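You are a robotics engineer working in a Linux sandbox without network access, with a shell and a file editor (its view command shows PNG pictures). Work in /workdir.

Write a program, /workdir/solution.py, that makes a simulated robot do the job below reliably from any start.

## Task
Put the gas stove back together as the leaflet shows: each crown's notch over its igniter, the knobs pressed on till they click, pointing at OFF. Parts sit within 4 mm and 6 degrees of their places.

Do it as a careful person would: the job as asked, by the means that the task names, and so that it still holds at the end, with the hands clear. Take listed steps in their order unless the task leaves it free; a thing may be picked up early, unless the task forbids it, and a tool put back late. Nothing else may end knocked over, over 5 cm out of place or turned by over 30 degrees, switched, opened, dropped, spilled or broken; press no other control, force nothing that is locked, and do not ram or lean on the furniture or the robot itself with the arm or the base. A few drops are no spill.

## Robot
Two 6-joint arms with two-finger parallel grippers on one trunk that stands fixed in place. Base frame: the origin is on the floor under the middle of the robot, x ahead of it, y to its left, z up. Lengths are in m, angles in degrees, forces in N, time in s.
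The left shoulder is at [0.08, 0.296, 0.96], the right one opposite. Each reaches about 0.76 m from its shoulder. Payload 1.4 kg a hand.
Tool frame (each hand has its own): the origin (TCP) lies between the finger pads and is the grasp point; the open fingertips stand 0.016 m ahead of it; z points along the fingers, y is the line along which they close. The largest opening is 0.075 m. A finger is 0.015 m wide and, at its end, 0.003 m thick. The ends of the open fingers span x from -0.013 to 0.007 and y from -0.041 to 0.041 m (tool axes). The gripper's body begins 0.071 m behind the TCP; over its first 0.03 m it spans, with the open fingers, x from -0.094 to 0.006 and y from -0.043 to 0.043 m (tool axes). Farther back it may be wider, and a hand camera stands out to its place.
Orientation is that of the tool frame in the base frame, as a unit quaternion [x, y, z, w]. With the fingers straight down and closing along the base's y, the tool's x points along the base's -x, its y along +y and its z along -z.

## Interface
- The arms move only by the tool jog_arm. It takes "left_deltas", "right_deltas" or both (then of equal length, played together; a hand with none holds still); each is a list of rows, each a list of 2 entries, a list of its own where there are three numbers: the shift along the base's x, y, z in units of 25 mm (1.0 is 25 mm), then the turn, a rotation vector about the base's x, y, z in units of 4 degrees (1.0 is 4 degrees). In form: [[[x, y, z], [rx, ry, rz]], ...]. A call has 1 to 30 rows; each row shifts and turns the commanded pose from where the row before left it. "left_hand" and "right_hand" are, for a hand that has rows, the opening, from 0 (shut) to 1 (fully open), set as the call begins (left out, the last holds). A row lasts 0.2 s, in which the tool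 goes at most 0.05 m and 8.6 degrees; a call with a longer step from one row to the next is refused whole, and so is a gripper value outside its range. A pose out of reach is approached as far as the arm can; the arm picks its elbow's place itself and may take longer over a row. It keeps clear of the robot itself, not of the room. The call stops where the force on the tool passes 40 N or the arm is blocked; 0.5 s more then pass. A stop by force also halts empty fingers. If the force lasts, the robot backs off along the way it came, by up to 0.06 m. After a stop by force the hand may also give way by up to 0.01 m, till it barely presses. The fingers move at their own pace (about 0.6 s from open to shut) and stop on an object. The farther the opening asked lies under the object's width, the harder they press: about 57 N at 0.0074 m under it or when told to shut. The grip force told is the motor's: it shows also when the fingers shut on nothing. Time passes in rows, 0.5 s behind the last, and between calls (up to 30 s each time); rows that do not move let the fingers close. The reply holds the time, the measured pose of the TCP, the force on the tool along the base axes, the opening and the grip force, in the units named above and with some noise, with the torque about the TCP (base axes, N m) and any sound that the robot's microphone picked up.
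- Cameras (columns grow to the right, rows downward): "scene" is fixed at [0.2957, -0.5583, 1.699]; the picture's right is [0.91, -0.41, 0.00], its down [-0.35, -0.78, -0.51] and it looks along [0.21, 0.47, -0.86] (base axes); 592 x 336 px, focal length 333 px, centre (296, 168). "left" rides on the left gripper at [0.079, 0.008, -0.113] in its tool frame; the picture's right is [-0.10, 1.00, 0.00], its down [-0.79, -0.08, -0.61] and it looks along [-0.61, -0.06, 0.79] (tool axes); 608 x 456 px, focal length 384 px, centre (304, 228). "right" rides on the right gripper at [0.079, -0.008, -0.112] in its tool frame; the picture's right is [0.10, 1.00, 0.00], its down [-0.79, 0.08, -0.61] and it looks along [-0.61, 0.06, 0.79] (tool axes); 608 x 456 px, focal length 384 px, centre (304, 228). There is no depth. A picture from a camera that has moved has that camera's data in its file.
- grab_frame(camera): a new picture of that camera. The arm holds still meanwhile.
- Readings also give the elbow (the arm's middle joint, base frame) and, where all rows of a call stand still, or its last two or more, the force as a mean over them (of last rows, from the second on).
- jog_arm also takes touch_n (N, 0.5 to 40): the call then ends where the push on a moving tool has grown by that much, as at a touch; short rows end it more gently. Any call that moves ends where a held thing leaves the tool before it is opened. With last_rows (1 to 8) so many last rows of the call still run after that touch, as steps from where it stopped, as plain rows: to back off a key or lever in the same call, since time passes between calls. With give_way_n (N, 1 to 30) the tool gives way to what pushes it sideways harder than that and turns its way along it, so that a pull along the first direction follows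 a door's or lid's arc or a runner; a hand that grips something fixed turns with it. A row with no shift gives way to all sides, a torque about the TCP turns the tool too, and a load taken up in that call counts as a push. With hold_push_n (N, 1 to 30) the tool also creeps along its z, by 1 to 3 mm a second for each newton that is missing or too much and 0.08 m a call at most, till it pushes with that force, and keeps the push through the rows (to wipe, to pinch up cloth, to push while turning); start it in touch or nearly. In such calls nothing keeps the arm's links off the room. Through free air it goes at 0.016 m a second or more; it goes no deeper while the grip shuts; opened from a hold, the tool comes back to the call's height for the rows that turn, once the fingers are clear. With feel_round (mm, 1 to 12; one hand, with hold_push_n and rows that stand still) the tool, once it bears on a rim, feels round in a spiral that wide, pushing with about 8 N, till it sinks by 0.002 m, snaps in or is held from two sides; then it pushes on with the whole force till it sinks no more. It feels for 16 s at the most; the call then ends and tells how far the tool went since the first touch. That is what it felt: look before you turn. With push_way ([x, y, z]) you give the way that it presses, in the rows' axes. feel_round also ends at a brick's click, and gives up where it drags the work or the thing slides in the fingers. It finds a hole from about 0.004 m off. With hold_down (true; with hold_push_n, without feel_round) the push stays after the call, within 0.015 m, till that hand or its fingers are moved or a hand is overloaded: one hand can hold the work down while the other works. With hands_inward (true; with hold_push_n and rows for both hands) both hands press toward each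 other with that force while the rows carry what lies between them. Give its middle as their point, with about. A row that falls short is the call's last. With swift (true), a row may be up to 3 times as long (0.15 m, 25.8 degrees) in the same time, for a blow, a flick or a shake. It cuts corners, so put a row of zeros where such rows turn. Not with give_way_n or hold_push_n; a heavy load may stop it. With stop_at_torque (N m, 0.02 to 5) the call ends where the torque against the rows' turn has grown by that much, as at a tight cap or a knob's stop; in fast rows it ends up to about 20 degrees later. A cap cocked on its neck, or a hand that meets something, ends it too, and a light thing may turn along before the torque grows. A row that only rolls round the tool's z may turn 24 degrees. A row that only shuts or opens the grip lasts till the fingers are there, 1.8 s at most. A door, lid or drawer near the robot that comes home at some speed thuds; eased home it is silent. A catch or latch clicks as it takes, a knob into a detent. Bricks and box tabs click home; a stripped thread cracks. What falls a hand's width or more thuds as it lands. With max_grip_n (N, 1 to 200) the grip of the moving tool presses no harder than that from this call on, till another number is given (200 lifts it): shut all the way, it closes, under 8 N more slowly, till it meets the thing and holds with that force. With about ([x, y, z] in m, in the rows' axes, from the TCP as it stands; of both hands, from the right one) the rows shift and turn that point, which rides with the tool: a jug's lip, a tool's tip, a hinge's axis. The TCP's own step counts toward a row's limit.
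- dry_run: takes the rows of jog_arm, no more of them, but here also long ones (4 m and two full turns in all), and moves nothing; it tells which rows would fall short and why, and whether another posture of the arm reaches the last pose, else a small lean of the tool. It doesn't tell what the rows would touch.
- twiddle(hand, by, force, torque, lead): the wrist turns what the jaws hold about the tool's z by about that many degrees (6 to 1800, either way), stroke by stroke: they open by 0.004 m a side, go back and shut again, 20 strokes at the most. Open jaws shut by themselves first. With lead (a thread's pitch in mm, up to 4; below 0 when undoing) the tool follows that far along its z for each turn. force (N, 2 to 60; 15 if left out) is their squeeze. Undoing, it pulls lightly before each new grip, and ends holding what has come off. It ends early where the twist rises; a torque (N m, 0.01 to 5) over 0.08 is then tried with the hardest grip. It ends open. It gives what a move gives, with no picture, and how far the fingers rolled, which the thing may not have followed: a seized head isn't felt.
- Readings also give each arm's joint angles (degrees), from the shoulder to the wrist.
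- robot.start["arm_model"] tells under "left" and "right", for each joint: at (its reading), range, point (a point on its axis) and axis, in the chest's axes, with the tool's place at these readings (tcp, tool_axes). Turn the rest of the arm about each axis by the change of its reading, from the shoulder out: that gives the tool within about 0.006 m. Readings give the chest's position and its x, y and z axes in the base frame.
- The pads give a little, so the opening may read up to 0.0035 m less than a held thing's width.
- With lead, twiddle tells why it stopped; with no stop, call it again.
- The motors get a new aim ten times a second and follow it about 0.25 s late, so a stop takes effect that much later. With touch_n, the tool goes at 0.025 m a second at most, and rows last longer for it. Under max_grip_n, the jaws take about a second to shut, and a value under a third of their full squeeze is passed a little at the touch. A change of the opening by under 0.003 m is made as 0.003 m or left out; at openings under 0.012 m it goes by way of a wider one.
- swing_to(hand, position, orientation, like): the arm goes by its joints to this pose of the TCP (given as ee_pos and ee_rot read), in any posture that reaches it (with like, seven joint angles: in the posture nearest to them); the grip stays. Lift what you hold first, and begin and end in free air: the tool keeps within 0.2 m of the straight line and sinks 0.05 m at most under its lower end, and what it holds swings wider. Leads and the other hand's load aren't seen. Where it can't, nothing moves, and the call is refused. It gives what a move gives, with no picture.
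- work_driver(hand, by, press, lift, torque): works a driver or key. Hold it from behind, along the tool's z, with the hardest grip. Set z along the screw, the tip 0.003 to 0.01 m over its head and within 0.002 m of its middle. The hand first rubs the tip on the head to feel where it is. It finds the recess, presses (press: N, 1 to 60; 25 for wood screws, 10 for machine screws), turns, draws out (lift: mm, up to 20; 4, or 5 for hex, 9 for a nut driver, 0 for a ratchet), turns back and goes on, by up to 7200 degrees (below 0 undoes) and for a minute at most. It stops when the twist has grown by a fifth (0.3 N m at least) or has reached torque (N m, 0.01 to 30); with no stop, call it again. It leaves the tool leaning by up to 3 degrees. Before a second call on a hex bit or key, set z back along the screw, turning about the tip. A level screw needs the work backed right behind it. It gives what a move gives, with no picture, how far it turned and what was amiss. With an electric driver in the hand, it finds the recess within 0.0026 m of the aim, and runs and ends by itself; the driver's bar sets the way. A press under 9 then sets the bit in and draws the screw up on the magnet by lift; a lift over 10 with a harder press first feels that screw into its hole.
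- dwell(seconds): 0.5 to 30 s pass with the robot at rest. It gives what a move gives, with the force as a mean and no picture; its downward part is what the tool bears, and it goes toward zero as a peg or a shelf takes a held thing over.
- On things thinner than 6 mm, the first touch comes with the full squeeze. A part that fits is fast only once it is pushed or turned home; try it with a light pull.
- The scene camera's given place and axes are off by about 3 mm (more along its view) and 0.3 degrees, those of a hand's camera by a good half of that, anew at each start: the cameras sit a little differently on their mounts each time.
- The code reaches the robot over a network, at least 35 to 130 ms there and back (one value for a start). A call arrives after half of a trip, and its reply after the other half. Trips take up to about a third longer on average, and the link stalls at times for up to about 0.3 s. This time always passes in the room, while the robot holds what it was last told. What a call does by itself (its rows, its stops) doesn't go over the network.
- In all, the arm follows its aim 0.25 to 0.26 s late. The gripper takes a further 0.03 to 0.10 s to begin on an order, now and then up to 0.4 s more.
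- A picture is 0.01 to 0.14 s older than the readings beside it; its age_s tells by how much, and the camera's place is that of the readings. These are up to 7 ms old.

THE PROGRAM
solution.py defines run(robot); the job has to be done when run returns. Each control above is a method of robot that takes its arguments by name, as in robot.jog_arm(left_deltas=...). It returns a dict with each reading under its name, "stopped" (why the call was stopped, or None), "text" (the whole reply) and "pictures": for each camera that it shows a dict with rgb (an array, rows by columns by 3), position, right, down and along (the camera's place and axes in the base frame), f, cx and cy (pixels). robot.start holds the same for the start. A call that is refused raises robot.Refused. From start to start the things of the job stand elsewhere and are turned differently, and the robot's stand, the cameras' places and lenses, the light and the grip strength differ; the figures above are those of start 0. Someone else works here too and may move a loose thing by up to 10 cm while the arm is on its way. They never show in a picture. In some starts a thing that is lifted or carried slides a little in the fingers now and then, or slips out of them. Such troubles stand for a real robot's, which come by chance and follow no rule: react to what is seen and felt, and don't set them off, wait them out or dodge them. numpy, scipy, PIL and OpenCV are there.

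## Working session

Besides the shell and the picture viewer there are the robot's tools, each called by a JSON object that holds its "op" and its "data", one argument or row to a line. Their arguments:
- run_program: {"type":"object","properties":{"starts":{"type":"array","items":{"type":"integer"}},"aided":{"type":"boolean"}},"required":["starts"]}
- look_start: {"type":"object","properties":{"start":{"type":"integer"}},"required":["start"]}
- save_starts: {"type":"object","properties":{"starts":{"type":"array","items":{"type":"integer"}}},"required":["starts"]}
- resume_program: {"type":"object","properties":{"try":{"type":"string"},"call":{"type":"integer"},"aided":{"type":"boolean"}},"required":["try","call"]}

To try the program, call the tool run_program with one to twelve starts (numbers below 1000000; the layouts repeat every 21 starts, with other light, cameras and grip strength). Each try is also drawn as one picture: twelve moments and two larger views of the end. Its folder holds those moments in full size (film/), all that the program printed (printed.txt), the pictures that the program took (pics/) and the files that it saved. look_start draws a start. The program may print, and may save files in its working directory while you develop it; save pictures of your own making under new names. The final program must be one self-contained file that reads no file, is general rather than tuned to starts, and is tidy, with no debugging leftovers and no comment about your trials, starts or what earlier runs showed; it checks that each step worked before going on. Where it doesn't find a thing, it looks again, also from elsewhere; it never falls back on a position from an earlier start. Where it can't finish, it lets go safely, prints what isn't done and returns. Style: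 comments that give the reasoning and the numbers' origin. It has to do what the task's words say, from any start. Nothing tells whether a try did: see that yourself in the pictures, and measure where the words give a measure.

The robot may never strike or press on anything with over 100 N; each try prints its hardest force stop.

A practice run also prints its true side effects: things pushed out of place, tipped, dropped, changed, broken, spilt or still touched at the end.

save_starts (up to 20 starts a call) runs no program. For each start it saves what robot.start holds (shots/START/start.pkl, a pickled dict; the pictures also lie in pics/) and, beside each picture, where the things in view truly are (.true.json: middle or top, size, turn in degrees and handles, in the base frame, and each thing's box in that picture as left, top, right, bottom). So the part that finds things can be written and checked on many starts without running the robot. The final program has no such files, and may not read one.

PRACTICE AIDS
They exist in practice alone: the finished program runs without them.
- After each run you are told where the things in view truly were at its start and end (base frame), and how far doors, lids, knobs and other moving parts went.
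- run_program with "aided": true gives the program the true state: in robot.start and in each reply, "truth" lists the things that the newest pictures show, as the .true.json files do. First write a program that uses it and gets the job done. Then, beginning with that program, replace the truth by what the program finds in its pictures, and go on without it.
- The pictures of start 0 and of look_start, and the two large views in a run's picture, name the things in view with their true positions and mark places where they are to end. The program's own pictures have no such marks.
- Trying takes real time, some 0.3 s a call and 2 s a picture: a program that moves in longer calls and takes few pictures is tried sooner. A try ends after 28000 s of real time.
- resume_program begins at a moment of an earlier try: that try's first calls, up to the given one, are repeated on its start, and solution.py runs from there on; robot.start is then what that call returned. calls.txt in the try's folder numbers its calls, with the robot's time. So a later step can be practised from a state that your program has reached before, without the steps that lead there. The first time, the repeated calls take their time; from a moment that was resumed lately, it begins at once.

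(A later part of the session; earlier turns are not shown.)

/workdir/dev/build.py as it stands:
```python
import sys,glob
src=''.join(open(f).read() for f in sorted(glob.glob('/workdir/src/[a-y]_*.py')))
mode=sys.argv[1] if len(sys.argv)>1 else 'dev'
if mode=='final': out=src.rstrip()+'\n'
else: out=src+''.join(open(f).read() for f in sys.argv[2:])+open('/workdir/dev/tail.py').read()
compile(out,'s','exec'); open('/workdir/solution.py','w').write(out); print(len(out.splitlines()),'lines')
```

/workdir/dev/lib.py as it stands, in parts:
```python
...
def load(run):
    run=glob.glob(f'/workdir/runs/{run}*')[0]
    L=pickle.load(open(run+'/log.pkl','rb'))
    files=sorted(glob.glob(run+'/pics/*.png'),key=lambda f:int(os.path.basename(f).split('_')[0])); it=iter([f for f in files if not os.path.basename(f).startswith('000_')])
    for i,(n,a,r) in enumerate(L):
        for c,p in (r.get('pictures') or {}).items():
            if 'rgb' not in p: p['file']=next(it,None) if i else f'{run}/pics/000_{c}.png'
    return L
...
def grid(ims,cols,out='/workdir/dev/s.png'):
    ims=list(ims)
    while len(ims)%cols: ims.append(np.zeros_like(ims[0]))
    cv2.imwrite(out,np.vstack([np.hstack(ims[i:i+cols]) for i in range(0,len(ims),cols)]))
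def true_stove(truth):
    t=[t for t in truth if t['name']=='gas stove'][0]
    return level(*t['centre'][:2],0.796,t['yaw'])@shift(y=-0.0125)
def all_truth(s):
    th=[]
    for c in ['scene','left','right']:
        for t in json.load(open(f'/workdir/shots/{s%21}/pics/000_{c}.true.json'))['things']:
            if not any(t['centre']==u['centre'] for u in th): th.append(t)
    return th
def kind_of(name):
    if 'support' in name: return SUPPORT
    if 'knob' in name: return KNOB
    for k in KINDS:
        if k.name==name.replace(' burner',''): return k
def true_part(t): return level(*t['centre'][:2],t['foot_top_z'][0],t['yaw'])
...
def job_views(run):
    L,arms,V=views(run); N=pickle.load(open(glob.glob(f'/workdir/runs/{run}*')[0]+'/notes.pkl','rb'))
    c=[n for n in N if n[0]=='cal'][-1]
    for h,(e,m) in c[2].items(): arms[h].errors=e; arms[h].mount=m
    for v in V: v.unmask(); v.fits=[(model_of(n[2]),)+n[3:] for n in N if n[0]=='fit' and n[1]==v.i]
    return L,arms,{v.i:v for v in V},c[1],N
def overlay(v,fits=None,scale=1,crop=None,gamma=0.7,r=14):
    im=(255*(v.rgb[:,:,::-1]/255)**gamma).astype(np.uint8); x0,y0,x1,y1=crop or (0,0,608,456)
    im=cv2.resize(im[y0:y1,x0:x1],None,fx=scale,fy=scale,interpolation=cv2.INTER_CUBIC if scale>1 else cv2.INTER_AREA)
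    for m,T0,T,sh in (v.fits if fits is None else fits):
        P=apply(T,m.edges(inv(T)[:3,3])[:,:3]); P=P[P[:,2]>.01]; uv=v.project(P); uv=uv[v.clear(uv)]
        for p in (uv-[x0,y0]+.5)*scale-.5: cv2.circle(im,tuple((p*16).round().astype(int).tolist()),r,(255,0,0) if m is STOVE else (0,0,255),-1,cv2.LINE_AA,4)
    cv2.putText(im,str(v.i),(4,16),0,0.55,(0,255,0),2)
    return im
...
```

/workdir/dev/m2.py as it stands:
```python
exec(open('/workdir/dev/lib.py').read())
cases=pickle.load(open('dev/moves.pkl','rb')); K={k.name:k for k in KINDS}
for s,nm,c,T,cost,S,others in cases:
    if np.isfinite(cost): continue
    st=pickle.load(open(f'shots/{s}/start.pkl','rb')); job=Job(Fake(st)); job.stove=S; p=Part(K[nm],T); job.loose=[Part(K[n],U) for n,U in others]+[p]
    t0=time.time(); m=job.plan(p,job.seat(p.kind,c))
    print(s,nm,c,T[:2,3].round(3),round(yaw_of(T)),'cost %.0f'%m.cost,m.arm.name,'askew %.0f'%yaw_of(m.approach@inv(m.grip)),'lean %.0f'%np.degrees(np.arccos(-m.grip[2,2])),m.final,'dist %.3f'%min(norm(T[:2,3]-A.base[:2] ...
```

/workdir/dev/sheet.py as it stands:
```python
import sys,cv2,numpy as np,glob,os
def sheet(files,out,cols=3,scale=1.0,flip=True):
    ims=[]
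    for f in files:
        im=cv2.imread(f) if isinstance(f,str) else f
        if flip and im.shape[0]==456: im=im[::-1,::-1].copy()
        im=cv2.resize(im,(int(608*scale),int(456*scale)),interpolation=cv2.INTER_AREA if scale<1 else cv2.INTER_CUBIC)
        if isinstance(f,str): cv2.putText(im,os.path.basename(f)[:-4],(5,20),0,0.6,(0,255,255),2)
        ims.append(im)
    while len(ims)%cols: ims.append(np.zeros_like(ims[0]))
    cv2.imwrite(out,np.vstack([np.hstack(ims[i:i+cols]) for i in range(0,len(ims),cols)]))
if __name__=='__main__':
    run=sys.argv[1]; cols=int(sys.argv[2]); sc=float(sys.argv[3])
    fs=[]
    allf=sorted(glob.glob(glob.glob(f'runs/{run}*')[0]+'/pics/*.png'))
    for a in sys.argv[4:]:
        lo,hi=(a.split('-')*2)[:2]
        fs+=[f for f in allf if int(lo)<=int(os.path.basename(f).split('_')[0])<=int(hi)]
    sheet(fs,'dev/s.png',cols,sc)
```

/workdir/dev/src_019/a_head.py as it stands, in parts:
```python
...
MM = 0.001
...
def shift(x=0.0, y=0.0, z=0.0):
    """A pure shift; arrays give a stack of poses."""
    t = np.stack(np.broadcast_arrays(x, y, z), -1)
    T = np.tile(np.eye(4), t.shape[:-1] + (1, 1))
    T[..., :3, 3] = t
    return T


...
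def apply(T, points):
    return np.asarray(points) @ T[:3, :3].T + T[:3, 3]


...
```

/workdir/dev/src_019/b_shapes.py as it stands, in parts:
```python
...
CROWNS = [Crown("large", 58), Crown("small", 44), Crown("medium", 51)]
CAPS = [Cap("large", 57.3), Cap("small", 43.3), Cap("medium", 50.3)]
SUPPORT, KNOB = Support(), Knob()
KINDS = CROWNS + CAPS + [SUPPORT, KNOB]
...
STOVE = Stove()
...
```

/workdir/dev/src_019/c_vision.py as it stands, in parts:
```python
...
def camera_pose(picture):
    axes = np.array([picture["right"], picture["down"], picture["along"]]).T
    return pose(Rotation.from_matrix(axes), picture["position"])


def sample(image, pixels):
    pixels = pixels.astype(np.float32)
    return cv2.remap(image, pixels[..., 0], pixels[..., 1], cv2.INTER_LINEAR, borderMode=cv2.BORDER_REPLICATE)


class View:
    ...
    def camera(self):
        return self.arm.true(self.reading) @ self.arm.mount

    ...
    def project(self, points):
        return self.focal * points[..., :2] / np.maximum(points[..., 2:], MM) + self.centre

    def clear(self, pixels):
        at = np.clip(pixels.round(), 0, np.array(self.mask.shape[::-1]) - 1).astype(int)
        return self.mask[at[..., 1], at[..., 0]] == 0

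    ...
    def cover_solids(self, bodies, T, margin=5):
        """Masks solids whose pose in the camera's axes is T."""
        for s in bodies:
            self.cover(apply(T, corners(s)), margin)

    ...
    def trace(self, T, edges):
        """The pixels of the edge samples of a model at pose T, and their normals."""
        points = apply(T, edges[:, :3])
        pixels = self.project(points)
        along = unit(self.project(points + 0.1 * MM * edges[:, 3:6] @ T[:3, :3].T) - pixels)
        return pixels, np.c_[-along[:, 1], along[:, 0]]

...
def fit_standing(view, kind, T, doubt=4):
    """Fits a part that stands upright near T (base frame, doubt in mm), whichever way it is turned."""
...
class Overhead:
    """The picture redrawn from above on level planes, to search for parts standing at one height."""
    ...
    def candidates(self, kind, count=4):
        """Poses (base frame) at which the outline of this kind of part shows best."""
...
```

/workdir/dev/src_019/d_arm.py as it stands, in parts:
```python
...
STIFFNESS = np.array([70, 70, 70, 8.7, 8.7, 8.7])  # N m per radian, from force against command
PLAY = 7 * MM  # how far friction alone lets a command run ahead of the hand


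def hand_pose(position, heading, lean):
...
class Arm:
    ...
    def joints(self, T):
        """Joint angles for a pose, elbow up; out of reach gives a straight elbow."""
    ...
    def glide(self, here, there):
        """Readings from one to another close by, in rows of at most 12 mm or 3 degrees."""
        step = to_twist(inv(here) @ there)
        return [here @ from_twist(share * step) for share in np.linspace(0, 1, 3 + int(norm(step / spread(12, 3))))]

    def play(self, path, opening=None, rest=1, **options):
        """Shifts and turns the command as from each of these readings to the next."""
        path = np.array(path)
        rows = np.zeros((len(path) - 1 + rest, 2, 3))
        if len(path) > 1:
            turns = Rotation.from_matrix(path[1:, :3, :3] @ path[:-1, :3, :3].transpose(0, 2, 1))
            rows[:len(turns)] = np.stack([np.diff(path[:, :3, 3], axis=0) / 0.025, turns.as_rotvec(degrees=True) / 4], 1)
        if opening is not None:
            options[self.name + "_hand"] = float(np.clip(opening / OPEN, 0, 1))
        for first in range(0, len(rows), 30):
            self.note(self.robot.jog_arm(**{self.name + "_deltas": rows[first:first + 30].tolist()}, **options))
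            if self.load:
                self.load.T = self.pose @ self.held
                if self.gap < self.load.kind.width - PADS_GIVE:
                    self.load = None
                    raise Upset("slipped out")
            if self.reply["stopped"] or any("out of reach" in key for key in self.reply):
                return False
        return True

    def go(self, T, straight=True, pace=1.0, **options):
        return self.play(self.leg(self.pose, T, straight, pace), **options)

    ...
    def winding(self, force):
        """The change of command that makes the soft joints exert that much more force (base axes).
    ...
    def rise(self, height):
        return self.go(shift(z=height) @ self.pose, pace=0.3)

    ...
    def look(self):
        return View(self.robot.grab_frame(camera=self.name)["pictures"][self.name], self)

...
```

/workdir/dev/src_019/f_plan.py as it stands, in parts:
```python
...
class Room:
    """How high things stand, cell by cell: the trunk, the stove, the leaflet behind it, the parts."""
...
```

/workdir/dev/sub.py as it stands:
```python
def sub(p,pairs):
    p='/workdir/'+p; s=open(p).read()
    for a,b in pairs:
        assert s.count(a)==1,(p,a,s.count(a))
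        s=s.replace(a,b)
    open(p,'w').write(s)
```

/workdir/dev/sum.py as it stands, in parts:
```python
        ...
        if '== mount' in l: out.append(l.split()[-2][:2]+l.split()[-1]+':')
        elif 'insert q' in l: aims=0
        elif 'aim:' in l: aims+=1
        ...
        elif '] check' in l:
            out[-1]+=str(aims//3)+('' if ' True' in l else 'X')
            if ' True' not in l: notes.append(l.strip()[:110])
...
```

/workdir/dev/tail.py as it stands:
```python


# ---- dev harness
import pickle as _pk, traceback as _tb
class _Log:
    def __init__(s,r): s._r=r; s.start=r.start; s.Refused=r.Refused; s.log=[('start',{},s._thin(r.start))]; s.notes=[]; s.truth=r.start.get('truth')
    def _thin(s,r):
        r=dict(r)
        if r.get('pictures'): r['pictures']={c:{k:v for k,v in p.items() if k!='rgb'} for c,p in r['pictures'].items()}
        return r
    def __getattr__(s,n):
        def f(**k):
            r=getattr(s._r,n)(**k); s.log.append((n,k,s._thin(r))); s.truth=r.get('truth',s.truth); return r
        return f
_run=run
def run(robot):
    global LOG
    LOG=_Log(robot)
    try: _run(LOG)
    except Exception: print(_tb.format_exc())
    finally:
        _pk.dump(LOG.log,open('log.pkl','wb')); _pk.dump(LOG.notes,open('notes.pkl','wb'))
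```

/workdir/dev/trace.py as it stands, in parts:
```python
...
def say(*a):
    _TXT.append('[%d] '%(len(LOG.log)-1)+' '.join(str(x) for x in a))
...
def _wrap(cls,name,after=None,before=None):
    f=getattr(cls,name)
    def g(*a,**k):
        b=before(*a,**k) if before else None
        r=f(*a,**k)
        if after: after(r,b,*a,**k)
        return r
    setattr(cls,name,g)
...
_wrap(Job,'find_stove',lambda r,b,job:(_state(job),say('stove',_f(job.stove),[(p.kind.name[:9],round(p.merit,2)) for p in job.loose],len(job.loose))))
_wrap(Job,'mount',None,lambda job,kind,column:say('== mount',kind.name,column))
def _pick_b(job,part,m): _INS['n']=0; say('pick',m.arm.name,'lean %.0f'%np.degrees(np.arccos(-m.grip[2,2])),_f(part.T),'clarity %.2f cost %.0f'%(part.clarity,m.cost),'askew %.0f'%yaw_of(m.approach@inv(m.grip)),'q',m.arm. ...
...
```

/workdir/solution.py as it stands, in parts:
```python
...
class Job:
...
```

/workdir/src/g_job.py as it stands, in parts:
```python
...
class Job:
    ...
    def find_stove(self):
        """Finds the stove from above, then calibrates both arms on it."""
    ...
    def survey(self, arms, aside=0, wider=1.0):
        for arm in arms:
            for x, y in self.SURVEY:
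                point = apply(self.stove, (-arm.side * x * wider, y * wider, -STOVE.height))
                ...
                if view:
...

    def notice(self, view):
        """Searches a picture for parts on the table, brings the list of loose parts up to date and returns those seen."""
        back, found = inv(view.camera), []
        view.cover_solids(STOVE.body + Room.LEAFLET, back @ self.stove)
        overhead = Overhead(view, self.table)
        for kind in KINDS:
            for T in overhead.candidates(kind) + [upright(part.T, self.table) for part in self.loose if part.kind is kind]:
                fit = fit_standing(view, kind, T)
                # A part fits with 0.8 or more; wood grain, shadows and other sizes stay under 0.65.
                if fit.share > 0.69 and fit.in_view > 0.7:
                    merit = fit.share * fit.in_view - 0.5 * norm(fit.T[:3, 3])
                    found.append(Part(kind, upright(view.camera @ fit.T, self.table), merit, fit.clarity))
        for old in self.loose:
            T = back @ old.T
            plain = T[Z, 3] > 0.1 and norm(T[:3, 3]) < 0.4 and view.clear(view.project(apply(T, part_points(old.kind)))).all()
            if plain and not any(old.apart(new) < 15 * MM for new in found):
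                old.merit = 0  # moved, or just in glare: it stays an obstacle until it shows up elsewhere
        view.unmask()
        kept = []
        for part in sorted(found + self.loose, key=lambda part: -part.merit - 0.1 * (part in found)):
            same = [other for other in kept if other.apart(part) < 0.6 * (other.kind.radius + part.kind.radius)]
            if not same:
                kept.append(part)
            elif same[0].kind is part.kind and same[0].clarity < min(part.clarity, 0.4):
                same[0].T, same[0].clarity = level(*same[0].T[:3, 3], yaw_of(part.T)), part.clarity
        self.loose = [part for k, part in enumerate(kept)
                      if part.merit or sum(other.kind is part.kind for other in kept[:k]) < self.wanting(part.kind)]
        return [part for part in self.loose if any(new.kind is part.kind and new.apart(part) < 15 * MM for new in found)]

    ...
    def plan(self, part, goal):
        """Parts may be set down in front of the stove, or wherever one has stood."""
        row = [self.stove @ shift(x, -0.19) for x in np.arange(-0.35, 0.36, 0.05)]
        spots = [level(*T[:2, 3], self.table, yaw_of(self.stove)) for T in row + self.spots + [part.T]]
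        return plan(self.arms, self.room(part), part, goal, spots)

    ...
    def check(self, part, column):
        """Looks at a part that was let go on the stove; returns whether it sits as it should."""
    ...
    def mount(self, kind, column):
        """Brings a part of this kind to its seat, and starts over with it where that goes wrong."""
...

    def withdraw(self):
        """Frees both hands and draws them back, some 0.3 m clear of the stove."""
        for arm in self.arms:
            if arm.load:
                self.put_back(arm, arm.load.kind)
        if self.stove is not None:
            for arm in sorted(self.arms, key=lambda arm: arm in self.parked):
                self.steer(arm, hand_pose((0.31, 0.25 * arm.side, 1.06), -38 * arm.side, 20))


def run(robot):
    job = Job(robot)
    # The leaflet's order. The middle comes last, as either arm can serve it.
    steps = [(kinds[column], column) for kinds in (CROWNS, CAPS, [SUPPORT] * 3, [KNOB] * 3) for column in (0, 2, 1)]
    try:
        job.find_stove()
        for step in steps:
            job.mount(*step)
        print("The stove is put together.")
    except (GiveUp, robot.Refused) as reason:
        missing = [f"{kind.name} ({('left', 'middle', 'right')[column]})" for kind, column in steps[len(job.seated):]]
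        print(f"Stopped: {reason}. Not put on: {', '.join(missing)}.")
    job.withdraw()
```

```bash
cd /workdir; cat > dev/y5.py <<'EOF'
exec(open('/workdir/dev/lib.py').read())
L,arms,V,S,N=job_views('020_start8')
P=np.array([0.5293,0.3505,0.7464]); ims=[]
for i,v in V.items():
    p=apply(inv(v.camera),P); uv=v.project(p[None])[0]
    if p[2]>0.05 and 0<uv[0]<608 and 0<uv[1]<456 and (i<45 or i>486):
        v.cover_solids(STOVE.body+Room.LEAFLET,inv(v.camera)@S)
        oh=Overhead(v,P[2]); c=oh.candidates(KNOB); d=[norm(T[:2,3]-P[:2]) for T in c]
        f=fit_standing(v,KNOB,c[np.argmin(d)]) if c and min(d)<0.02 else None
        print(i,v.arm.name,uv.round(),'dist %.2f'%norm(p),'clear',v.clear(uv[None]),np.round(d,3),f and (round(f.share,2),round(f.in_view,2),round(f.clarity,2)))
        im=overlay(v,[]); cv2.circle(im,tuple(uv.astype(int).tolist()),35,(0,0,255),1); ims.append(cv2.resize(im,None,fx=.6,fy=.6))
grid(ims[:12],4)
EOF
python3 dev/y5.py
```

```text
7 right [468. 304.] dist 0.74 clear [False] [0.257 0.317 0.341 0.495] None
15 right [604. 367.] dist 0.67 clear [ True] [0.251 0.684 0.577 0.594] None
38 left [506. 152.] dist 0.41 clear [ True] [0.247 0.003 0.128 0.085] (np.float64(0.69), np.float64(1.0), np.float32(1.01))
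40 left [278. 144.] dist 0.36 clear [ True] [0.005 0.142 0.143 0.098] (np.float64(0.68), np.float64(1.0), np.float32(1.3))
42 left [424.  13.] dist 0.32 clear [ True] [0.004 0.149 0.097 0.136] (np.float64(0.6), np.float64(0.6), np.float32(2.51))
488 right [588. 355.] dist 0.68 clear [False] [0.683 0.538 0.576 0.321] None
501 left [510. 159.] dist 0.40 clear [ True] [0.003 0.492 0.318 0.445] (np.float64(0.67), np.float64(1.0), np.float32(0.86))
503 left [277. 140.] dist 0.36 clear [ True] [0.005 0.385 0.148 0.412] (np.float64(0.65), np.float64(1.0), np.float32(1.39))
505 left [426.  17.] dist 0.32 clear [ True] [0.003 0.287 0.187] (np.float64(0.65), np.float64(0.64), np.float32(2.56))
511 left [508.  93.] dist 0.38 clear [ True] [0.006 0.254 0.324 0.319] (np.float64(0.67), np.float64(1.0), np.float32(1.76))
513 left [234. 196.] dist 0.40 clear [ True] [0.01  0.185 0.358 0.189] (np.float64(0.62), np.float64(1.0), np.float32(0.9))
515 left [274.  40.] dist 0.30 clear [ True] [0.004 0.298] (np.float64(0.65), np.float64(1.0), np.float32(1.71))
520 right [347. 442.] dist 0.72 clear [False] [0.576 0.538 0.322 0.596] None
543 left [462. 237.] dist 0.44 clear [False] [0.213 0.261 0.319 0.143] None
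545 left [326. 144.] dist 0.36 clear [ True] [0.003 0.394 0.207] (np.float64(0.64), np.float64(1.0), np.float32(1.63))
547 left [490. 111.] dist 0.38 clear [ True] [0.003] (np.float64(0.67), np.float64(1.0), np.float32(1.89))
```

View /workdir/dev/s.png

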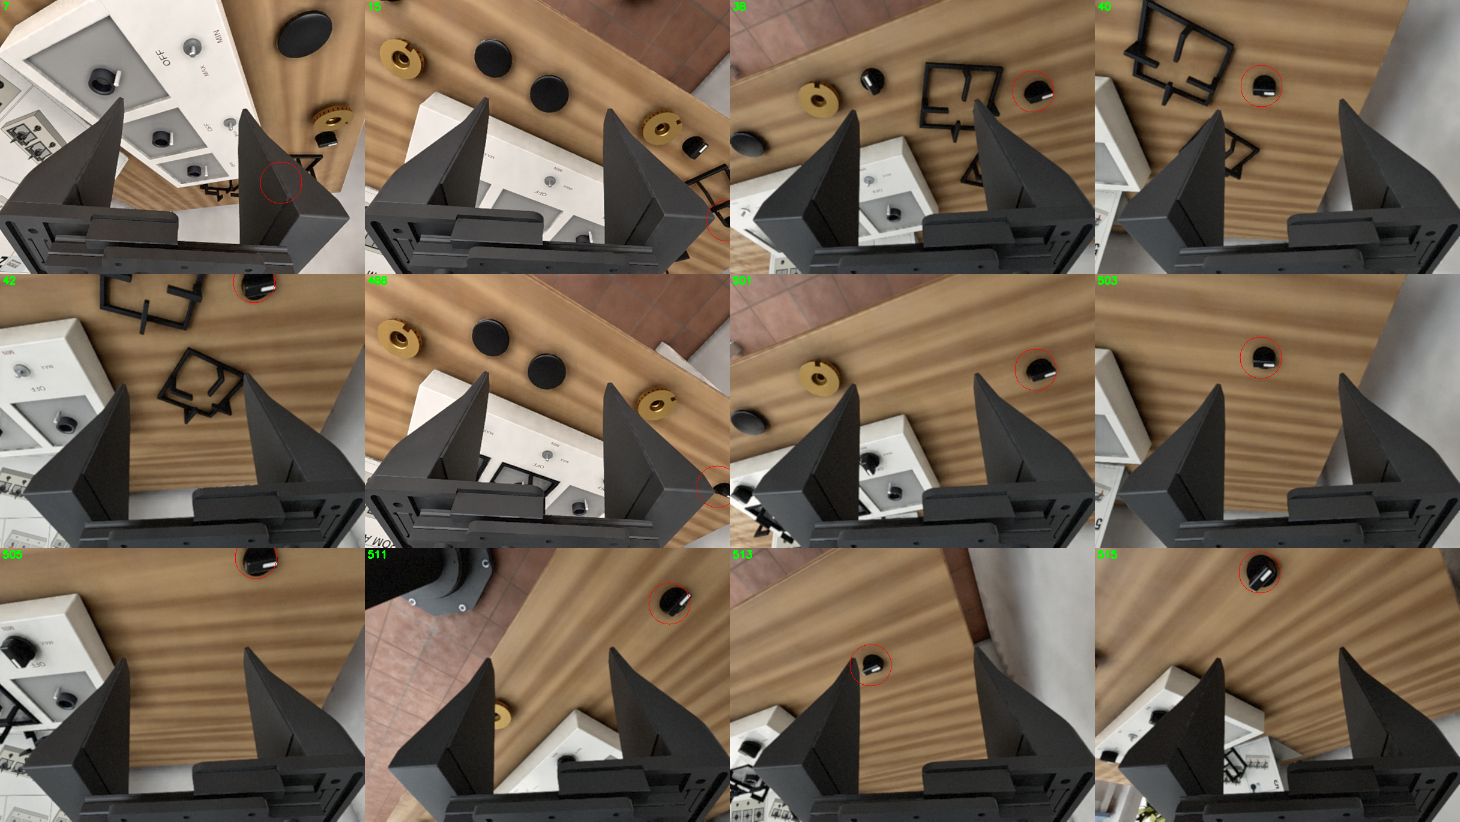

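```bash
cd /workdir; cat > dev/y6.py <<'EOF'
exec(open('/workdir/dev/lib.py').read())
out=[]
for run in sys.argv[2:]:
    s=int(run.split('start')[1]); L,arms,V,S,N=job_views(run); cal=[n for n in N if n[0]=='cal'][-1][3]
    W=S@inv(true_stove(all_truth(s))); TR=[(kind_of(t['name']),W@true_part(t)) for t in all_truth(s) if kind_of(t['name'])]
    table=S[2,3]-STOVE.height; ids=[i for i in V if i<=cal]; byarm={h:[i for i in ids if V[i].arm.name==h] for h in arms}
    for i in sum((x[-5:] for x in byarm.values()),[]):
        v=V[i]; v.cover_solids(STOVE.body+Room.LEAFLET,inv(v.camera)@S); oh=Overhead(v,table)
        for kind in KINDS:
            for T in oh.candidates(kind):
                f=fit_standing(v,kind,T)
                if f.share<0.4 or f.in_view<0.7: continue
                P=v.camera@f.T; k,Q=min(TR,key=lambda t:norm(t[1][:2,3]-P[:2,3])); d=norm(Q[:2,3]-P[:2,3])
                out.append((run,i,kind.name,f.share,f.clarity,norm(f.T[:3,3]),k.name,d,P[:2,3],len(TR)))
pickle.dump(out,open(sys.argv[1],'wb'))
EOF
time (python3 dev/y6.py dev/det_a.pkl 020_start8 020_start15 019_start22 019_start23 019_start25 019_start26 019_start29 018_start13 018_start16 & python3 dev/y6.py dev/det_b.pkl 018_start19 018_start20 017_start0 017_start10 017_start3 016_start6 016_start7 ; wait)
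cat > dev/y7.py <<'EOF'
import pickle,numpy as np
D=pickle.load(open('/workdir/dev/det_a.pkl','rb'))+pickle.load(open('/workdir/dev/det_b.pkl','rb'))
b=np.arange(0.4,1.06,0.05); print('bins',b.round(2))
for g in ('crown','cap','support','knob'):
    X=[d for d in D if g in d[2]]
    for lab,Y in (('true',[d for d in X if d[7]<.015 and d[2]==d[6]]),('other part',[d for d in X if d[2]!=d[6] and d[7]<(.09 if 'supp' in d[6] else .03)]),('nothing',[d for d in X if d[7]>=(.015 if d[2]==d[6] else .09 if 'supp' in d[6] else .03)])):
        print('%-8s%-11s'%(g,lab),np.histogram([d[3] for d in Y],b)[0],'clarity pct',np.percentile([d[4] for d in Y if d[3]>.5] or [0],[0,5,50,95,100]).round(2))
        if lab=='nothing': print('      ',[(d[0][4:],d[1],round(d[3],2),round(float(d[4]),1),d[8].round(2).tolist(),d[9]) for d in Y if d[3]>.55][:8])
    best={}
    for d in X:
        if d[7]<.015 and d[2]==d[6]: k=(d[0],d[2],tuple((d[8]/.04).round())); best[k]=max(best.get(k,0),d[3])
EOF
python3 dev/y7.py
```

```text
Shell command timed out.
Tool interaction exceeded 880.0 seconds.
```

```bash

```

```text
(no output)
```

```bash
cd /workdir; pgrep -af python | head; ls -la dev/det_* dev/y7.py 2>&1
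```

```text
ls: cannot access 'dev/det_*': No such file or directory
ls: cannot access 'dev/y7.py': No such file or directory
```

```bash
cd /workdir; free -g | head -2; export OMP_NUM_THREADS=1 OPENBLAS_NUM_THREADS=1; time timeout 200 python3 dev/y6.py dev/det_020_start8.pkl 020_start8; ls -la dev/det_*
```

```text
               total        used        free      shared  buff/cache   available
Mem:               3           0           3           0           0           3
-rw-r--r-- 1 agent agent 5145 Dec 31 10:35 dev/det_020_start8.pkl
real	0m14.422s
user	0m14.033s
sys	0m0.272s
```

```bash
cd /workdir; export OMP_NUM_THREADS=1 OPENBLAS_NUM_THREADS=1; for r in 020_start15 019_start15 019_start22 019_start23 019_start25 019_start26 019_start29 018_start13 018_start16 018_start19 018_start20 017_start0 017_start10 017_start3 017_start8; do timeout 40 python3 dev/y6.py dev/det_$r.pkl $r; done
cat > dev/y7.py <<'EOF'
import pickle,glob,numpy as np
D=sum((pickle.load(open(f,'rb')) for f in glob.glob('/workdir/dev/det_0*.pkl')),[])
b=np.arange(0.4,1.06,0.05); print('bins',b.round(2))
for g in ('crown','cap','support','knob'):
    X=[d for d in D if g in d[2]]
    for lab,Y in (('true',[d for d in X if d[7]<.015 and d[2]==d[6]]),('other part',[d for d in X if d[2]!=d[6] and d[7]<(.09 if 'supp' in d[6] else .03)]),('nothing',[d for d in X if d[7]>=(.015 if d[2]==d[6] else .09 if 'supp' in d[6] else .03)])):
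        print('%-8s%-11s'%(g,lab),np.histogram([d[3] for d in Y],b)[0],'clarity pct',np.percentile([d[4] for d in Y if d[3]>.5] or [0],[0,5,50,95,100]).round(2))
        if lab=='nothing': print('      ',[(d[0][4:],d[1],round(float(d[3]),2),round(float(d[4]),1),d[8].round(2).tolist(),d[9]) for d in Y if d[3]>.55][:8])
EOF
python3 dev/y7.py
```

```text
bins [0.4  0.45 0.5  0.55 0.6  0.65 0.7  0.75 0.8  0.85 0.9  0.95 1.   1.05]
crown   true        [ 0  0  0  0  0  3  5 16 25 40 31  2  0] clarity pct [0.   0.02 1.16 2.   3.04]
crown   other part  [57 27 14  0  0  0  0  0  0  0  0  0  0] clarity pct [0.01 0.01 0.13 0.85 1.79]
crown   nothing     [2 4 0 0 0 0 0 0 0 0 0 0 0] clarity pct [0. 0. 0. 0. 0.]
       []
cap     true        [ 1  0  1  0  1  1  1  0  7 14 22 17 36] clarity pct [0. 0. 0. 0. 0.]
cap     other part  [80 43 31  7  5  5  1  0  0  0  0  0  0] clarity pct [0. 0. 0. 0. 0.]
cap     nothing     [1 6 5 2 0 0 2 0 0 0 0 0 0] clarity pct [0. 0. 0. 0. 0.]
       [('start15', 23, 0.74, 0.0, [0.92, -0.32], 12), ('start15', 23, 0.57, 0.0, [0.87, -0.32], 12), ('start15', 23, 0.7, 0.0, [0.92, -0.32], 12), ('start3', 19, 0.57, 0.0, [0.84, -0.22], 12)]
support true        [ 0  6  1  6  1  0  0  3  7 37 30  4  0] clarity pct [0. 0. 0. 0. 0.]
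support other part  [0 0 0 0 0 0 0 0 0 0 0 0 0] clarity pct [0. 0. 0. 0. 0.]
support nothing     [0 0 0 0 0 0 0 0 0 0 0 0 0] clarity pct [0. 0. 0. 0. 0.]
       []
knob    true        [ 1  1  2  0  2  8  4 13 32 20  4  1  1] clarity pct [0.   0.99 2.44 3.02 3.14]
knob    other part  [10  4  2  1  1  0  0  0  0  0  0  0  0] clarity pct [0.01 0.03 0.23 0.33 0.33]
knob    nothing     [2 0 0 0 0 0 0 0 0 0 0 0 0] clarity pct [0. 0. 0. 0. 0.]
       []
```

```bash
cd /workdir; cat > dev/y8.py <<'EOF'
exec(open('/workdir/dev/lib.py').read())
ims=[]
for s in range(21):
    st=pickle.load(open(f'/workdir/shots/{s}/start.pkl','rb')); p=st['pictures']['scene']; C=camera_pose(p); S=true_stove(all_truth(s))
    xs,ys=np.meshgrid(np.arange(-.6,.6,.003),np.arange(.15,-.45,-.003))
    P=apply(inv(C)@S,np.stack([xs,ys,0*xs-.056],-1)); uv=p['f']*P[...,:2]/P[...,2:]+[p['cx'],p['cy']]
    im=np.ascontiguousarray(sample(np.ascontiguousarray(p['rgb'][:,:,::-1]),uv)); im=(255*(im/255)**.7).astype(np.uint8)
    for y,c in ((-.19,(0,255,0)),(-.27,(0,0,255))): r=int((.15-y)/.003); im[r,::3]=c
    cv2.putText(im,'%d x%.2f'%(s,S[0,3]),(2,12),0,.45,(255,255,0)); ims.append(im)
grid(ims,4)
EOF
timeout 100 python3 dev/y8.py
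```

```text
(no output)
```

View /workdir/dev/s.png

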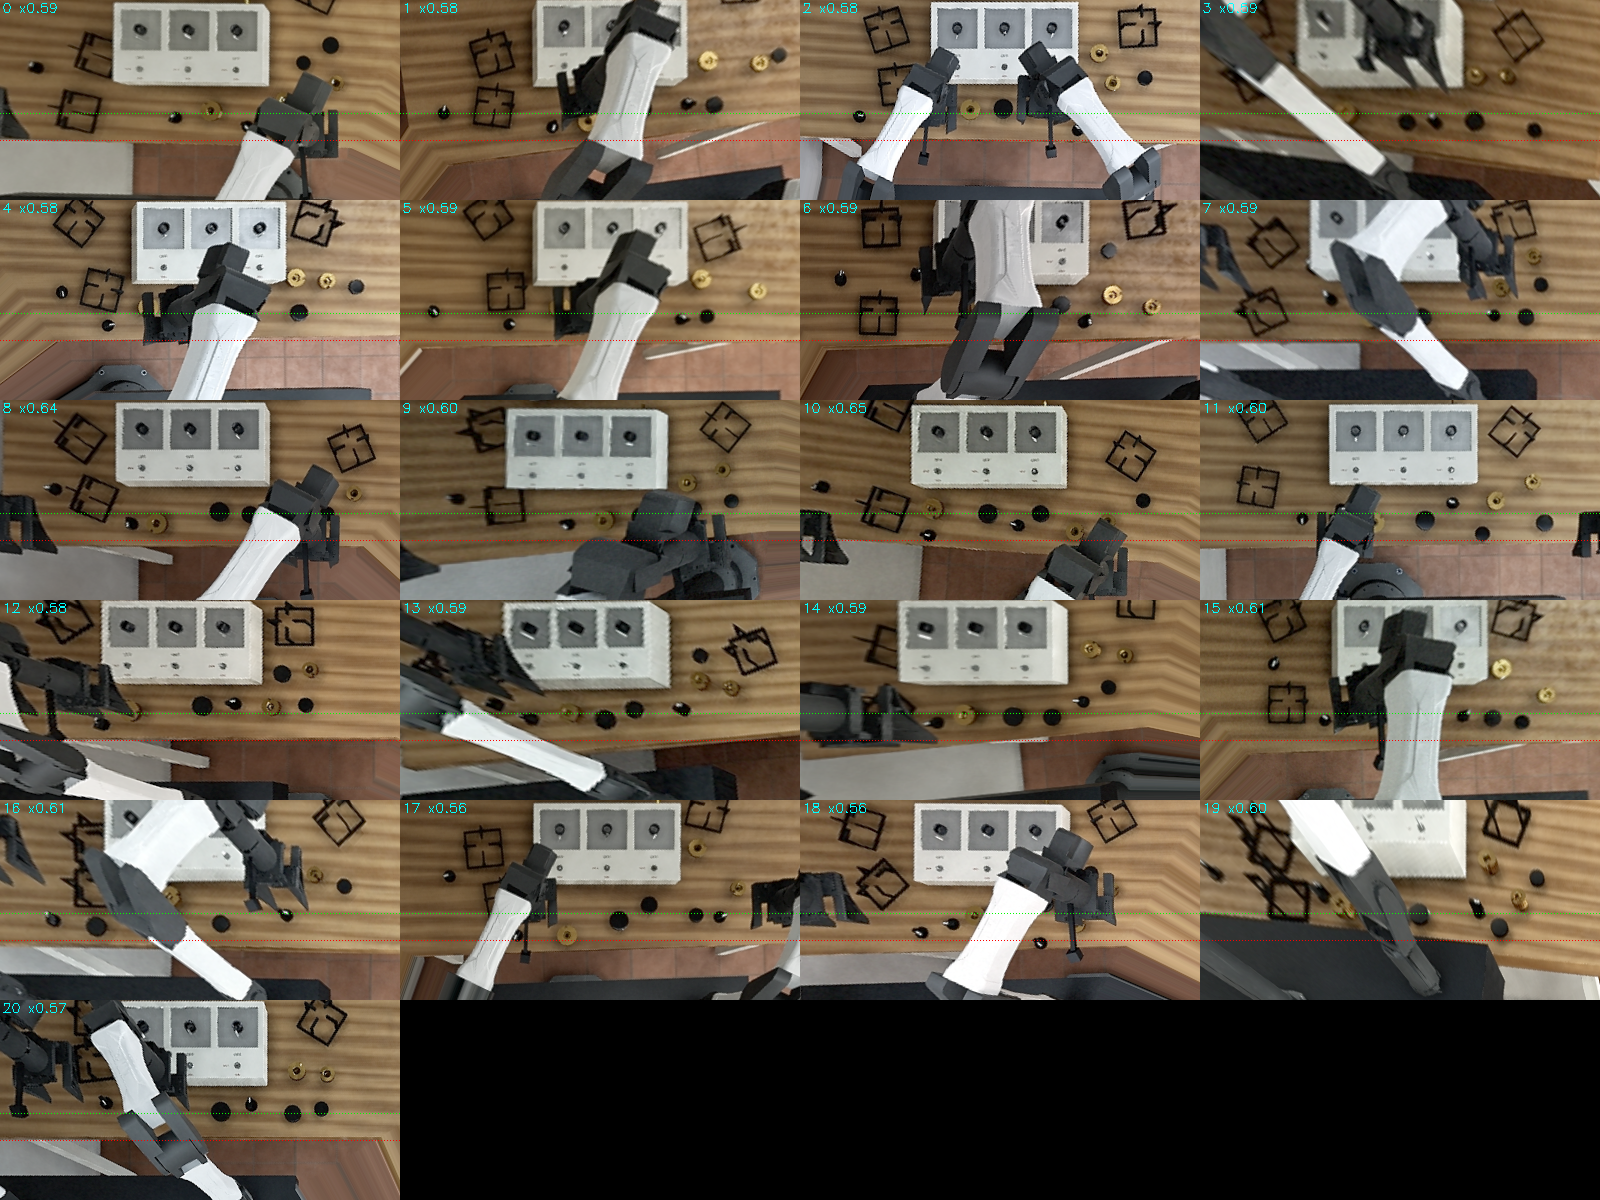

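```bash
cd /workdir; diff -rq src dev/src_019; cat dev/p1.py; grep -n "route(\|notice(\|survey(" src/*.py dev/trace.py dev/m1.py dev/m2.py
```

```text
Files src/g_job.py and dev/src_019/g_job.py differ
exec(open('/workdir/dev/lib.py').read())
def spots_for(S,former):
    z=-STOVE.height
    return [S@shift(x,y,z) for x in np.arange(-0.35,0.36,0.05) for y in (-0.19,)]+[level(*T[:2,3],S[2,3]+z,yaw_of(S)) for T in former]
for s in map(int,sys.argv[1:]):
    st=pickle.load(open(f'shots/{s}/start.pkl','rb')); arms=[Arm(Fake(st),h) for h in('right','left')]
    S=true_stove(all_truth(s)); S[2,3]=0.797; loose=[Part(kind_of(t['name']),true_part(t)) for t in all_truth(s) if kind_of(t['name'])]; seated=[]; out=[]
    former=[p.T for p in loose]; t0=time.time()
    for kinds in (CROWNS,CAPS,[SUPPORT]*3,[KNOB]*3):
        for c in (0,2,1):
            k=kinds[c]; goal=S@shift(STOVE.columns[c],*k.seat); txt=''
            for it in range(4):
                res=[(plan(arms,Room(S,[q for q in loose+seated if q is not p]),p,goal,spots_for(S,former)),p) for p in loose if p.kind is k]
                (cost,A,_,_,g,T,fin),p=min(res,key=lambda r:r[0][0])
                lean=np.degrees(np.arccos(-g[2,2]))
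                if not np.isfinite(cost): txt+='FAIL'; break
                txt+='%s%.0f'%(A.name[0],lean)+('/%.0f'%cost if it==0 else ''); p.T=T
                if fin: break
                txt+='>'
            loose.remove(p); seated.append(p); out.append(txt)
    print(s,' '.join(out),'%.0fs'%(time.time()-t0),flush=True)
src/f_plan.py:69:def route(arm, room, there, points, pace):
src/g_job.py:46:            arm.play(route(arm, self.room(arm.load), T, points, 0.6 if arm.load else 1), opening)
src/g_job.py:114:            self.survey([arm])
src/g_job.py:147:    def survey(self, arms, aside=0, wider=1.0):
src/g_job.py:153:                    self.notice(view)
src/g_job.py:155:    def notice(self, view):
src/g_job.py:192:            seen = [new for new in self.notice(view) if new.kind is part.kind] if view else []
src/g_job.py:245:                self.survey(sorted(self.arms, key=lambda arm: arm in self.parked), aside, wider)
```

```bash
cd /workdir; python3 - <<'EOF'
exec(open('/workdir/dev/sub.py').read())
sub('src/d_arm.py',[
('''PLAY = 7 * MM  # how far friction alone lets a command run ahead of the hand
''','''PLAY = 7 * MM  # how far friction alone lets a command run ahead of the hand
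FRICTION = 1.5  # the same as a force, in newtons
'''),
('''        path = np.array(path)
        rows =''','''        path = np.array(path)
        if self.load and self.reply["stopped"] and len(path) > 1:
            # A stop takes back the command's lead, without which a loaded hand sags by up to 60 mm.
            behind = inv(self.winding((0, 0, self.load.kind.weight + FRICTION))) @ path[0]
            path = np.vstack([self.glide(behind, path[0]), path[1:]])
        rows ='''),
('''        if self.stopped''','''        if self.stopped''') if False else ('''        return self.go(shift(z=height) @ self.pose, pace=0.3)''','''        return self.go(shift(z=height) @ self.pose, pace=0.3)'''),
])
sub('src/g_job.py',[
('''    def survey(self, arms, aside=0, wider=1.0):''','''    def survey(self, arms, aside=0, wider=1.0, sought=None):'''),
('''                    self.notice(view)

    def notice(self, view):
        """Searches a picture for parts on the table, brings the list of loose parts up to date and returns those seen."""''',
'''                    self.notice(view, sought)

    def notice(self, view, sought=None):
        """Searches a picture for parts on the table, brings the list of loose parts up to date and returns those seen.

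        For a kind that is sought in vain so far, even a poor match is kept for a closer look.
        """'''),
('''                # A part fits with 0.8 or more; wood grain, shadows and other sizes stay under 0.65.
                if fit.share > 0.69 and fit.in_view > 0.7:''',
'''                # A part fits with about 0.8, or 0.6 for a far knob, whose clear mark makes up for it;
                # wood grain, shadows and other sizes stay under 0.65.
                if fit.share + 0.1 * min(fit.clarity, 1.2) > (0.52 if kind is sought else 0.69) and fit.in_view > 0.7:'''),
('''arm in self.parked), aside, wider)''','''arm in self.parked), aside, wider, kind)'''),
('''        """Parts may be set down in front of the stove, or wherever one has stood."""
        row = [self.stove @ shift(x, -0.19) for x''','''        """Parts may be set down in front of the stove, just far enough for a support, or wherever one has stood."""
        row = [self.stove @ shift(x, -STOVE.half_depth - SUPPORT.radius - 13 * MM) for x'''),
('''    def withdraw(self):''','''    def secure(self, kind, column):
        """Looks again at a part that others were carried past, and mounts it anew if it was knocked aside."""
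        part = self.seated.pop((kind, column))
        if self.check(part, column):
            self.seated[kind, column] = part
        else:
            print(f"The {kind.name} has left its place.")
            self.loose.append(part)
            self.mount(kind, column)

    def withdraw(self):'''),
('''    # The leaflet's order. The middle comes last, as either arm can serve it.
    steps = [(kinds[column], column) for kinds in (CROWNS, CAPS, [SUPPORT] * 3, [KNOB] * 3) for column in (0, 2, 1)]
    try:
        job.find_stove()
        for step in steps:
            job.mount(*step)
        print("The stove is put together.")
    except (GiveUp, robot.Refused) as reason:
        missing = [f"{kind.name} ({('left', 'middle', 'right')[column]})" for kind, column in steps[len(job.seated):]]
''','''    steps = CROWNS, CAPS, [SUPPORT] * 3, [KNOB] * 3  # the leaflet's order
    try:
        job.find_stove()
        for kinds in steps:
            # The middle comes last, as either arm can serve it.
            for column in (0, 2, 1):
                job.mount(kinds[column], column)
            if KNOB not in kinds:  # knobs hold fast
                for column in (0, 2):
                    job.secure(kinds[column], column)
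        print("The stove is put together.")
    except (GiveUp, robot.Refused) as reason:
        missing = [f"{kinds[column].name} ({place})" for kinds in steps
                   for column, place in enumerate(("left", "middle", "right")) if (kinds[column], column) not in job.seated]
'''),
])
sub('dev/p1.py',[("(-0.19,)","(-0.202,)"),("txt+='%s%.0f'%(A.name[0],lean)+('/%.0f'%cost if it==0 else '')","txt+='%s%.0f'%(A.name[0],lean)+('/%.0f'%cost if it==0 else '')+('[%.0f]'%A.joints(p.T@g)[2] if k is SUPPORT else '')")])
sub('dev/trace.py',[("_wrap(Job,'mount',None,","_wrap(Job,'secure',None,lambda job,kind,column:say('== secure',kind.name,column))\n_wrap(Job,'mount',None,")])
sub('dev/sum.py',[("        elif 'insert q' in l: aims=0","        elif '== secure' in l: out.append('s'); aims=-3\n        elif 'insert q' in l: aims=0"),("str(aims//3)+","(str(aims//3) if aims>=0 else '')+")])
EOF
export OMP_NUM_THREADS=1 OPENBLAS_NUM_THREADS=1; (timeout 500 python3 dev/p1.py 8 10 0 1 2 3 4 5 6 7 9 > dev/p1a.txt & timeout 500 python3 dev/p1.py 11 12 13 14 15 16 17 18 19 20 > dev/p1b.txt; wait); cat dev/p1a.txt dev/p1b.txt
```

```text
8 l50/8 r45/7 r50/8 l50/8 r45/7 r50/8 l50/7[76] r50/7[60] r50/11[46] l30/7 l0/15>r25 r0/17>r30 10s
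10 l50/8 r50/10 r50/8 l50/7 r50/7 r50/8 l50/8[151] r45/7[77] l55/21[57]>r50[132] l30/6 r25/6 l0/17>r35 10s
0 r0/16>l35 r40/8 r45/8 l50/13 r35/6 r45/7 l35/6[105] l0/17[111]>r50[81] r60/21[54]>r45[102] l20/5 r0/15>r10 l35/6 12s
1 l45/8 r30/7 r40/10 l50/9 r25/6 r40/6 l40/6[97] r50/7[56] l50/8[150] l20/5 r10/5 l0/16>r30 9s
2 l0/16>l35 r35/7 r0/17>r40 l35/6 r35/6 r45/7 l30/6[128] r35/6[71] l50/7[103] l10/8 r10/4 r40/9 9s
3 l0/16>l35 r0/18>r35 r45/7 r0/15>l35 r40/7 r45/7 l30/6[77] r40/8[47] l50/8[149] l10/5 r20/5 l10/16>r35 12s
4 l35/6 r35/7 r40/7 l40/6 r30/6 r40/7 l35/6[135] r30/6[66] l50/8[76] l20/5 r10/4 l0/16>r30 10s
5 l0/17>l40 r40/9 r0/17>r45 l40/6 r35/6 r45/7 l35/6[133] r30/6[75] l50/10[68] l10/8 r10/4 l0/16>r40 9s
6 l35/7 r35/8 r0/17>r45 l40/7 r35/6 r45/7 l35/6[74] r35/6[63] l45/8[157] l10/5 r0/15>r10 l25/8 11s
7 l0/16>l35 r35/6 r50/10 l45/7 r35/6 r45/7 l30/6[83] r35/6[70] l45/8[159] l10/4 r10/6 l25/6 9s
9 l45/9 r35/8 r45/7 l50/8 r35/6 r50/8 l35/6[134] r35/6[69] l50/7[82] l20/5 r10/5 l25/13 8s
11 l0/16>l40 r50/12 r50/10 l45/7 r35/7 r45/8 l35/6[120] r35/6[68] l50/7[73] l20/5 r10/5 l0/16>r30 10s
12 r45/7 r0/15>r30 r35/6 r45/7 r30/6 r35/6 l40/7[138] r30/6[66] l35/19[55]>r30[112] l25/5 r10/5 l50/12 9s
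13 l40/6 r35/7 r45/7 l40/6 r35/6 r45/7 l35/6[99] r30/6[87] l45/7[98] l20/6 r10/5 l0/17>r35 10s
14 l10/19>l45 r0/16>r25 r40/6 l50/8 r25/6 r35/6 l40/7[94] r45/7[62] r45/12[62] l25/5 r10/5 r45/8 9s
15 l40/7 r0/17>r35 r50/11 l50/7 r35/7 r45/8 l35/6[138] r35/6[61] l50/8[73] l20/5 r10/5 l20/17>r30 9s
16 l40/9 r40/7 r50/8 l40/7 r40/7 r50/7 l35/6[94] r50/7[64] l50/8[149] l20/5 r10/10 l30/6 8s
17 l0/17>l35 r30/7 r35/6 r50/8 r25/5 r35/7 l35/6[105] r30/6[59] l50/9[156] l10/6 r0/4 l0/17>r30 10s
18 l35/8 r25/7 r45/9 l50/8 r25/5 r35/6 l30/6[121] r35/6[66] l45/7[92] l10/6 r20/8 l30/12 9s
19 l35/6 r40/6 r45/7 l50/8 r40/7 r45/7 l35/6[114] r40/6[66] r50/10[61] l20/5 r10/6 l35/7 9s
20 r45/15 r40/10 r30/6 r45/7 r25/6 r30/6 l40/7[116] r40/6[68] l35/18[64]>r30[114] l25/5 r10/4 l0/16>r25 10s
```

```bash
cd /workdir; cat > dev/force.py <<'EOF'

# ---- dev: the old row (forces the far cross-over), and the second look fails once for each kind
_FAIL=[False]
_secure0=Job.secure
def _secure(job,kind,column):
    _FAIL[0]=column==(2 if kind in CAPS else 0); _secure0(job,kind,column)
Job.secure=_secure
_check0=Job.check
def _check(job,part,column):
    r=_check0(job,part,column)
    if _FAIL[0]: _FAIL[0]=False; return False
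    return r
Job.check=_check
EOF
python3 dev/build.py dev dev/force.py dev/trace.py
python3 - <<'EOF'
s=open('/workdir/solution.py').read()
a="-STOVE.half_depth - SUPPORT.radius - 13 * MM"
assert a in s
open('/workdir/solution.py','w').write(s.replace(a,"-0.19"))
EOF
```

```text
1677 lines
```

{"op": "run_program", "data": {
  "starts": [8,12]
}}

```text
start 8: the program ran to its end; ended at 1727 s after 1016 calls; force stops 0; side effects: none; picture: runs/021_start8/film.png
truly, at the start (base frame, m): gas stove middle [0.656, -0.064, 0.776], turned -90.0 degrees; large burner crown middle [0.42, 0.053, 0.751], turned -119.0 degrees; large burner cap middle [0.459, -0.125, 0.746], turned -20.0 degrees; square pan support middle [0.676, 0.29, 0.762], turned 54.0 degrees; small burner crown middle [0.511, -0.525, 0.751], turned -108.0 degrees; small burner cap middle [0.454, -0.445, 0.746], turned 63.0 degrees; square pan support middle [0.497, 0.249, 0.762], turned 67.0 degrees; medium burner crown middle [0.506, -0.321, 0.751], turned -108.0 degrees; medium burner cap middle [0.451, -0.216, 0.746], turned -90.0 degrees; square pan support middle [0.65, -0.516, 0.762], turned -157.0 degrees; control knob middle [0.424, 0.138, 0.751], turned 94.0 degrees; control knob middle [0.431, -0.359, 0.751], turned 87.0 degrees; control knob middle [0.526, 0.367, 0.751], turned 3.0 degrees
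truly, at the end (base frame, m): gas stove middle [0.656, -0.064, 0.776], turned -90.0 degrees; large burner crown middle [0.676, 0.072, 0.805], turned -90.0 degrees; large burner cap middle [0.676, 0.073, 0.816], turned 43.0 degrees; square pan support middle [0.677, -0.065, 0.814], turned 0.0 degrees; small burner crown middle [0.677, -0.064, 0.805], turned -91.0 degrees; small burner cap middle [0.676, -0.064, 0.816], turned 76.0 degrees; square pan support middle [0.676, 0.072, 0.814], turned 90.0 degrees; medium burner crown middle [0.677, -0.199, 0.805], turned -91.0 degrees; medium burner cap middle [0.677, -0.2, 0.816], turned -90.0 degrees; square pan support middle [0.677, -0.2, 0.814], turned -180.0 degrees; control knob middle [0.568, -0.199, 0.812], turned -90.0 degrees; control knob middle [0.567, -0.064, 0.812], turned -89.0 degrees; control knob middle [0.567, 0.071, 0.812], turned -90.0 degrees
The large crown has left its place.
The medium cap has left its place.
The pan support has left its place.
The stove is put together.

start 12: the program ran to its end; ended at 1569 s after 907 calls; force stops 0; side effects: none; picture: runs/021_start12/film.png
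truly, at the start (base frame, m): gas stove middle [0.588, -0.12, 0.776], turned -90.0 degrees; large burner crown middle [0.383, 0.05, 0.751], turned -10.0 degrees; large burner cap middle [0.401, -0.151, 0.746], turned -86.0 degrees; square pan support middle [0.662, 0.248, 0.762], turned -58.0 degrees; small burner crown middle [0.504, -0.476, 0.751], turned -52.0 degrees; small burner cap middle [0.404, -0.456, 0.746], turned -37.0 degrees; square pan support middle [0.459, 0.193, 0.762], turned -97.0 degrees; medium burner crown middle [0.396, -0.361, 0.751], turned 91.0 degrees; medium burner cap middle [0.496, -0.387, 0.746], turned 133.0 degrees; square pan support middle [0.638, -0.422, 0.762], turned 0.0 degrees; control knob middle [0.349, 0.147, 0.751], turned -100.0 degrees; control knob middle [0.41, -0.243, 0.751], turned -170.0 degrees; control knob middle [0.526, 0.303, 0.751], turned -16.0 degrees
truly, at the end (base frame, m): gas stove middle [0.588, -0.12, 0.776], turned -90.0 degrees; large burner crown middle [0.61, 0.014, 0.805], turned -93.0 degrees; large burner cap middle [0.609, 0.015, 0.816], turned -108.0 degrees; square pan support middle [0.609, -0.121, 0.814], turned 180.0 degrees; small burner crown middle [0.61, -0.12, 0.805], turned -90.0 degrees; small burner cap middle [0.608, -0.12, 0.816], turned 12.0 degrees; square pan support middle [0.611, 0.016, 0.814], turned -90.0 degrees; medium burner crown middle [0.609, -0.255, 0.805], turned -91.0 degrees; medium burner cap middle [0.607, -0.255, 0.816], turned 103.0 degrees; square pan support middle [0.61, -0.255, 0.814], turned 0.0 degrees; control knob middle [0.501, 0.016, 0.812], turned -91.0 degrees; control knob middle [0.499, -0.254, 0.812], turned -90.0 degrees; control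 knob middle [0.5, -0.119, 0.812], turned -89.0 degrees
The large crown has left its place.
The medium cap has left its place.
The pan support has left its place.
The stove is put together.
```

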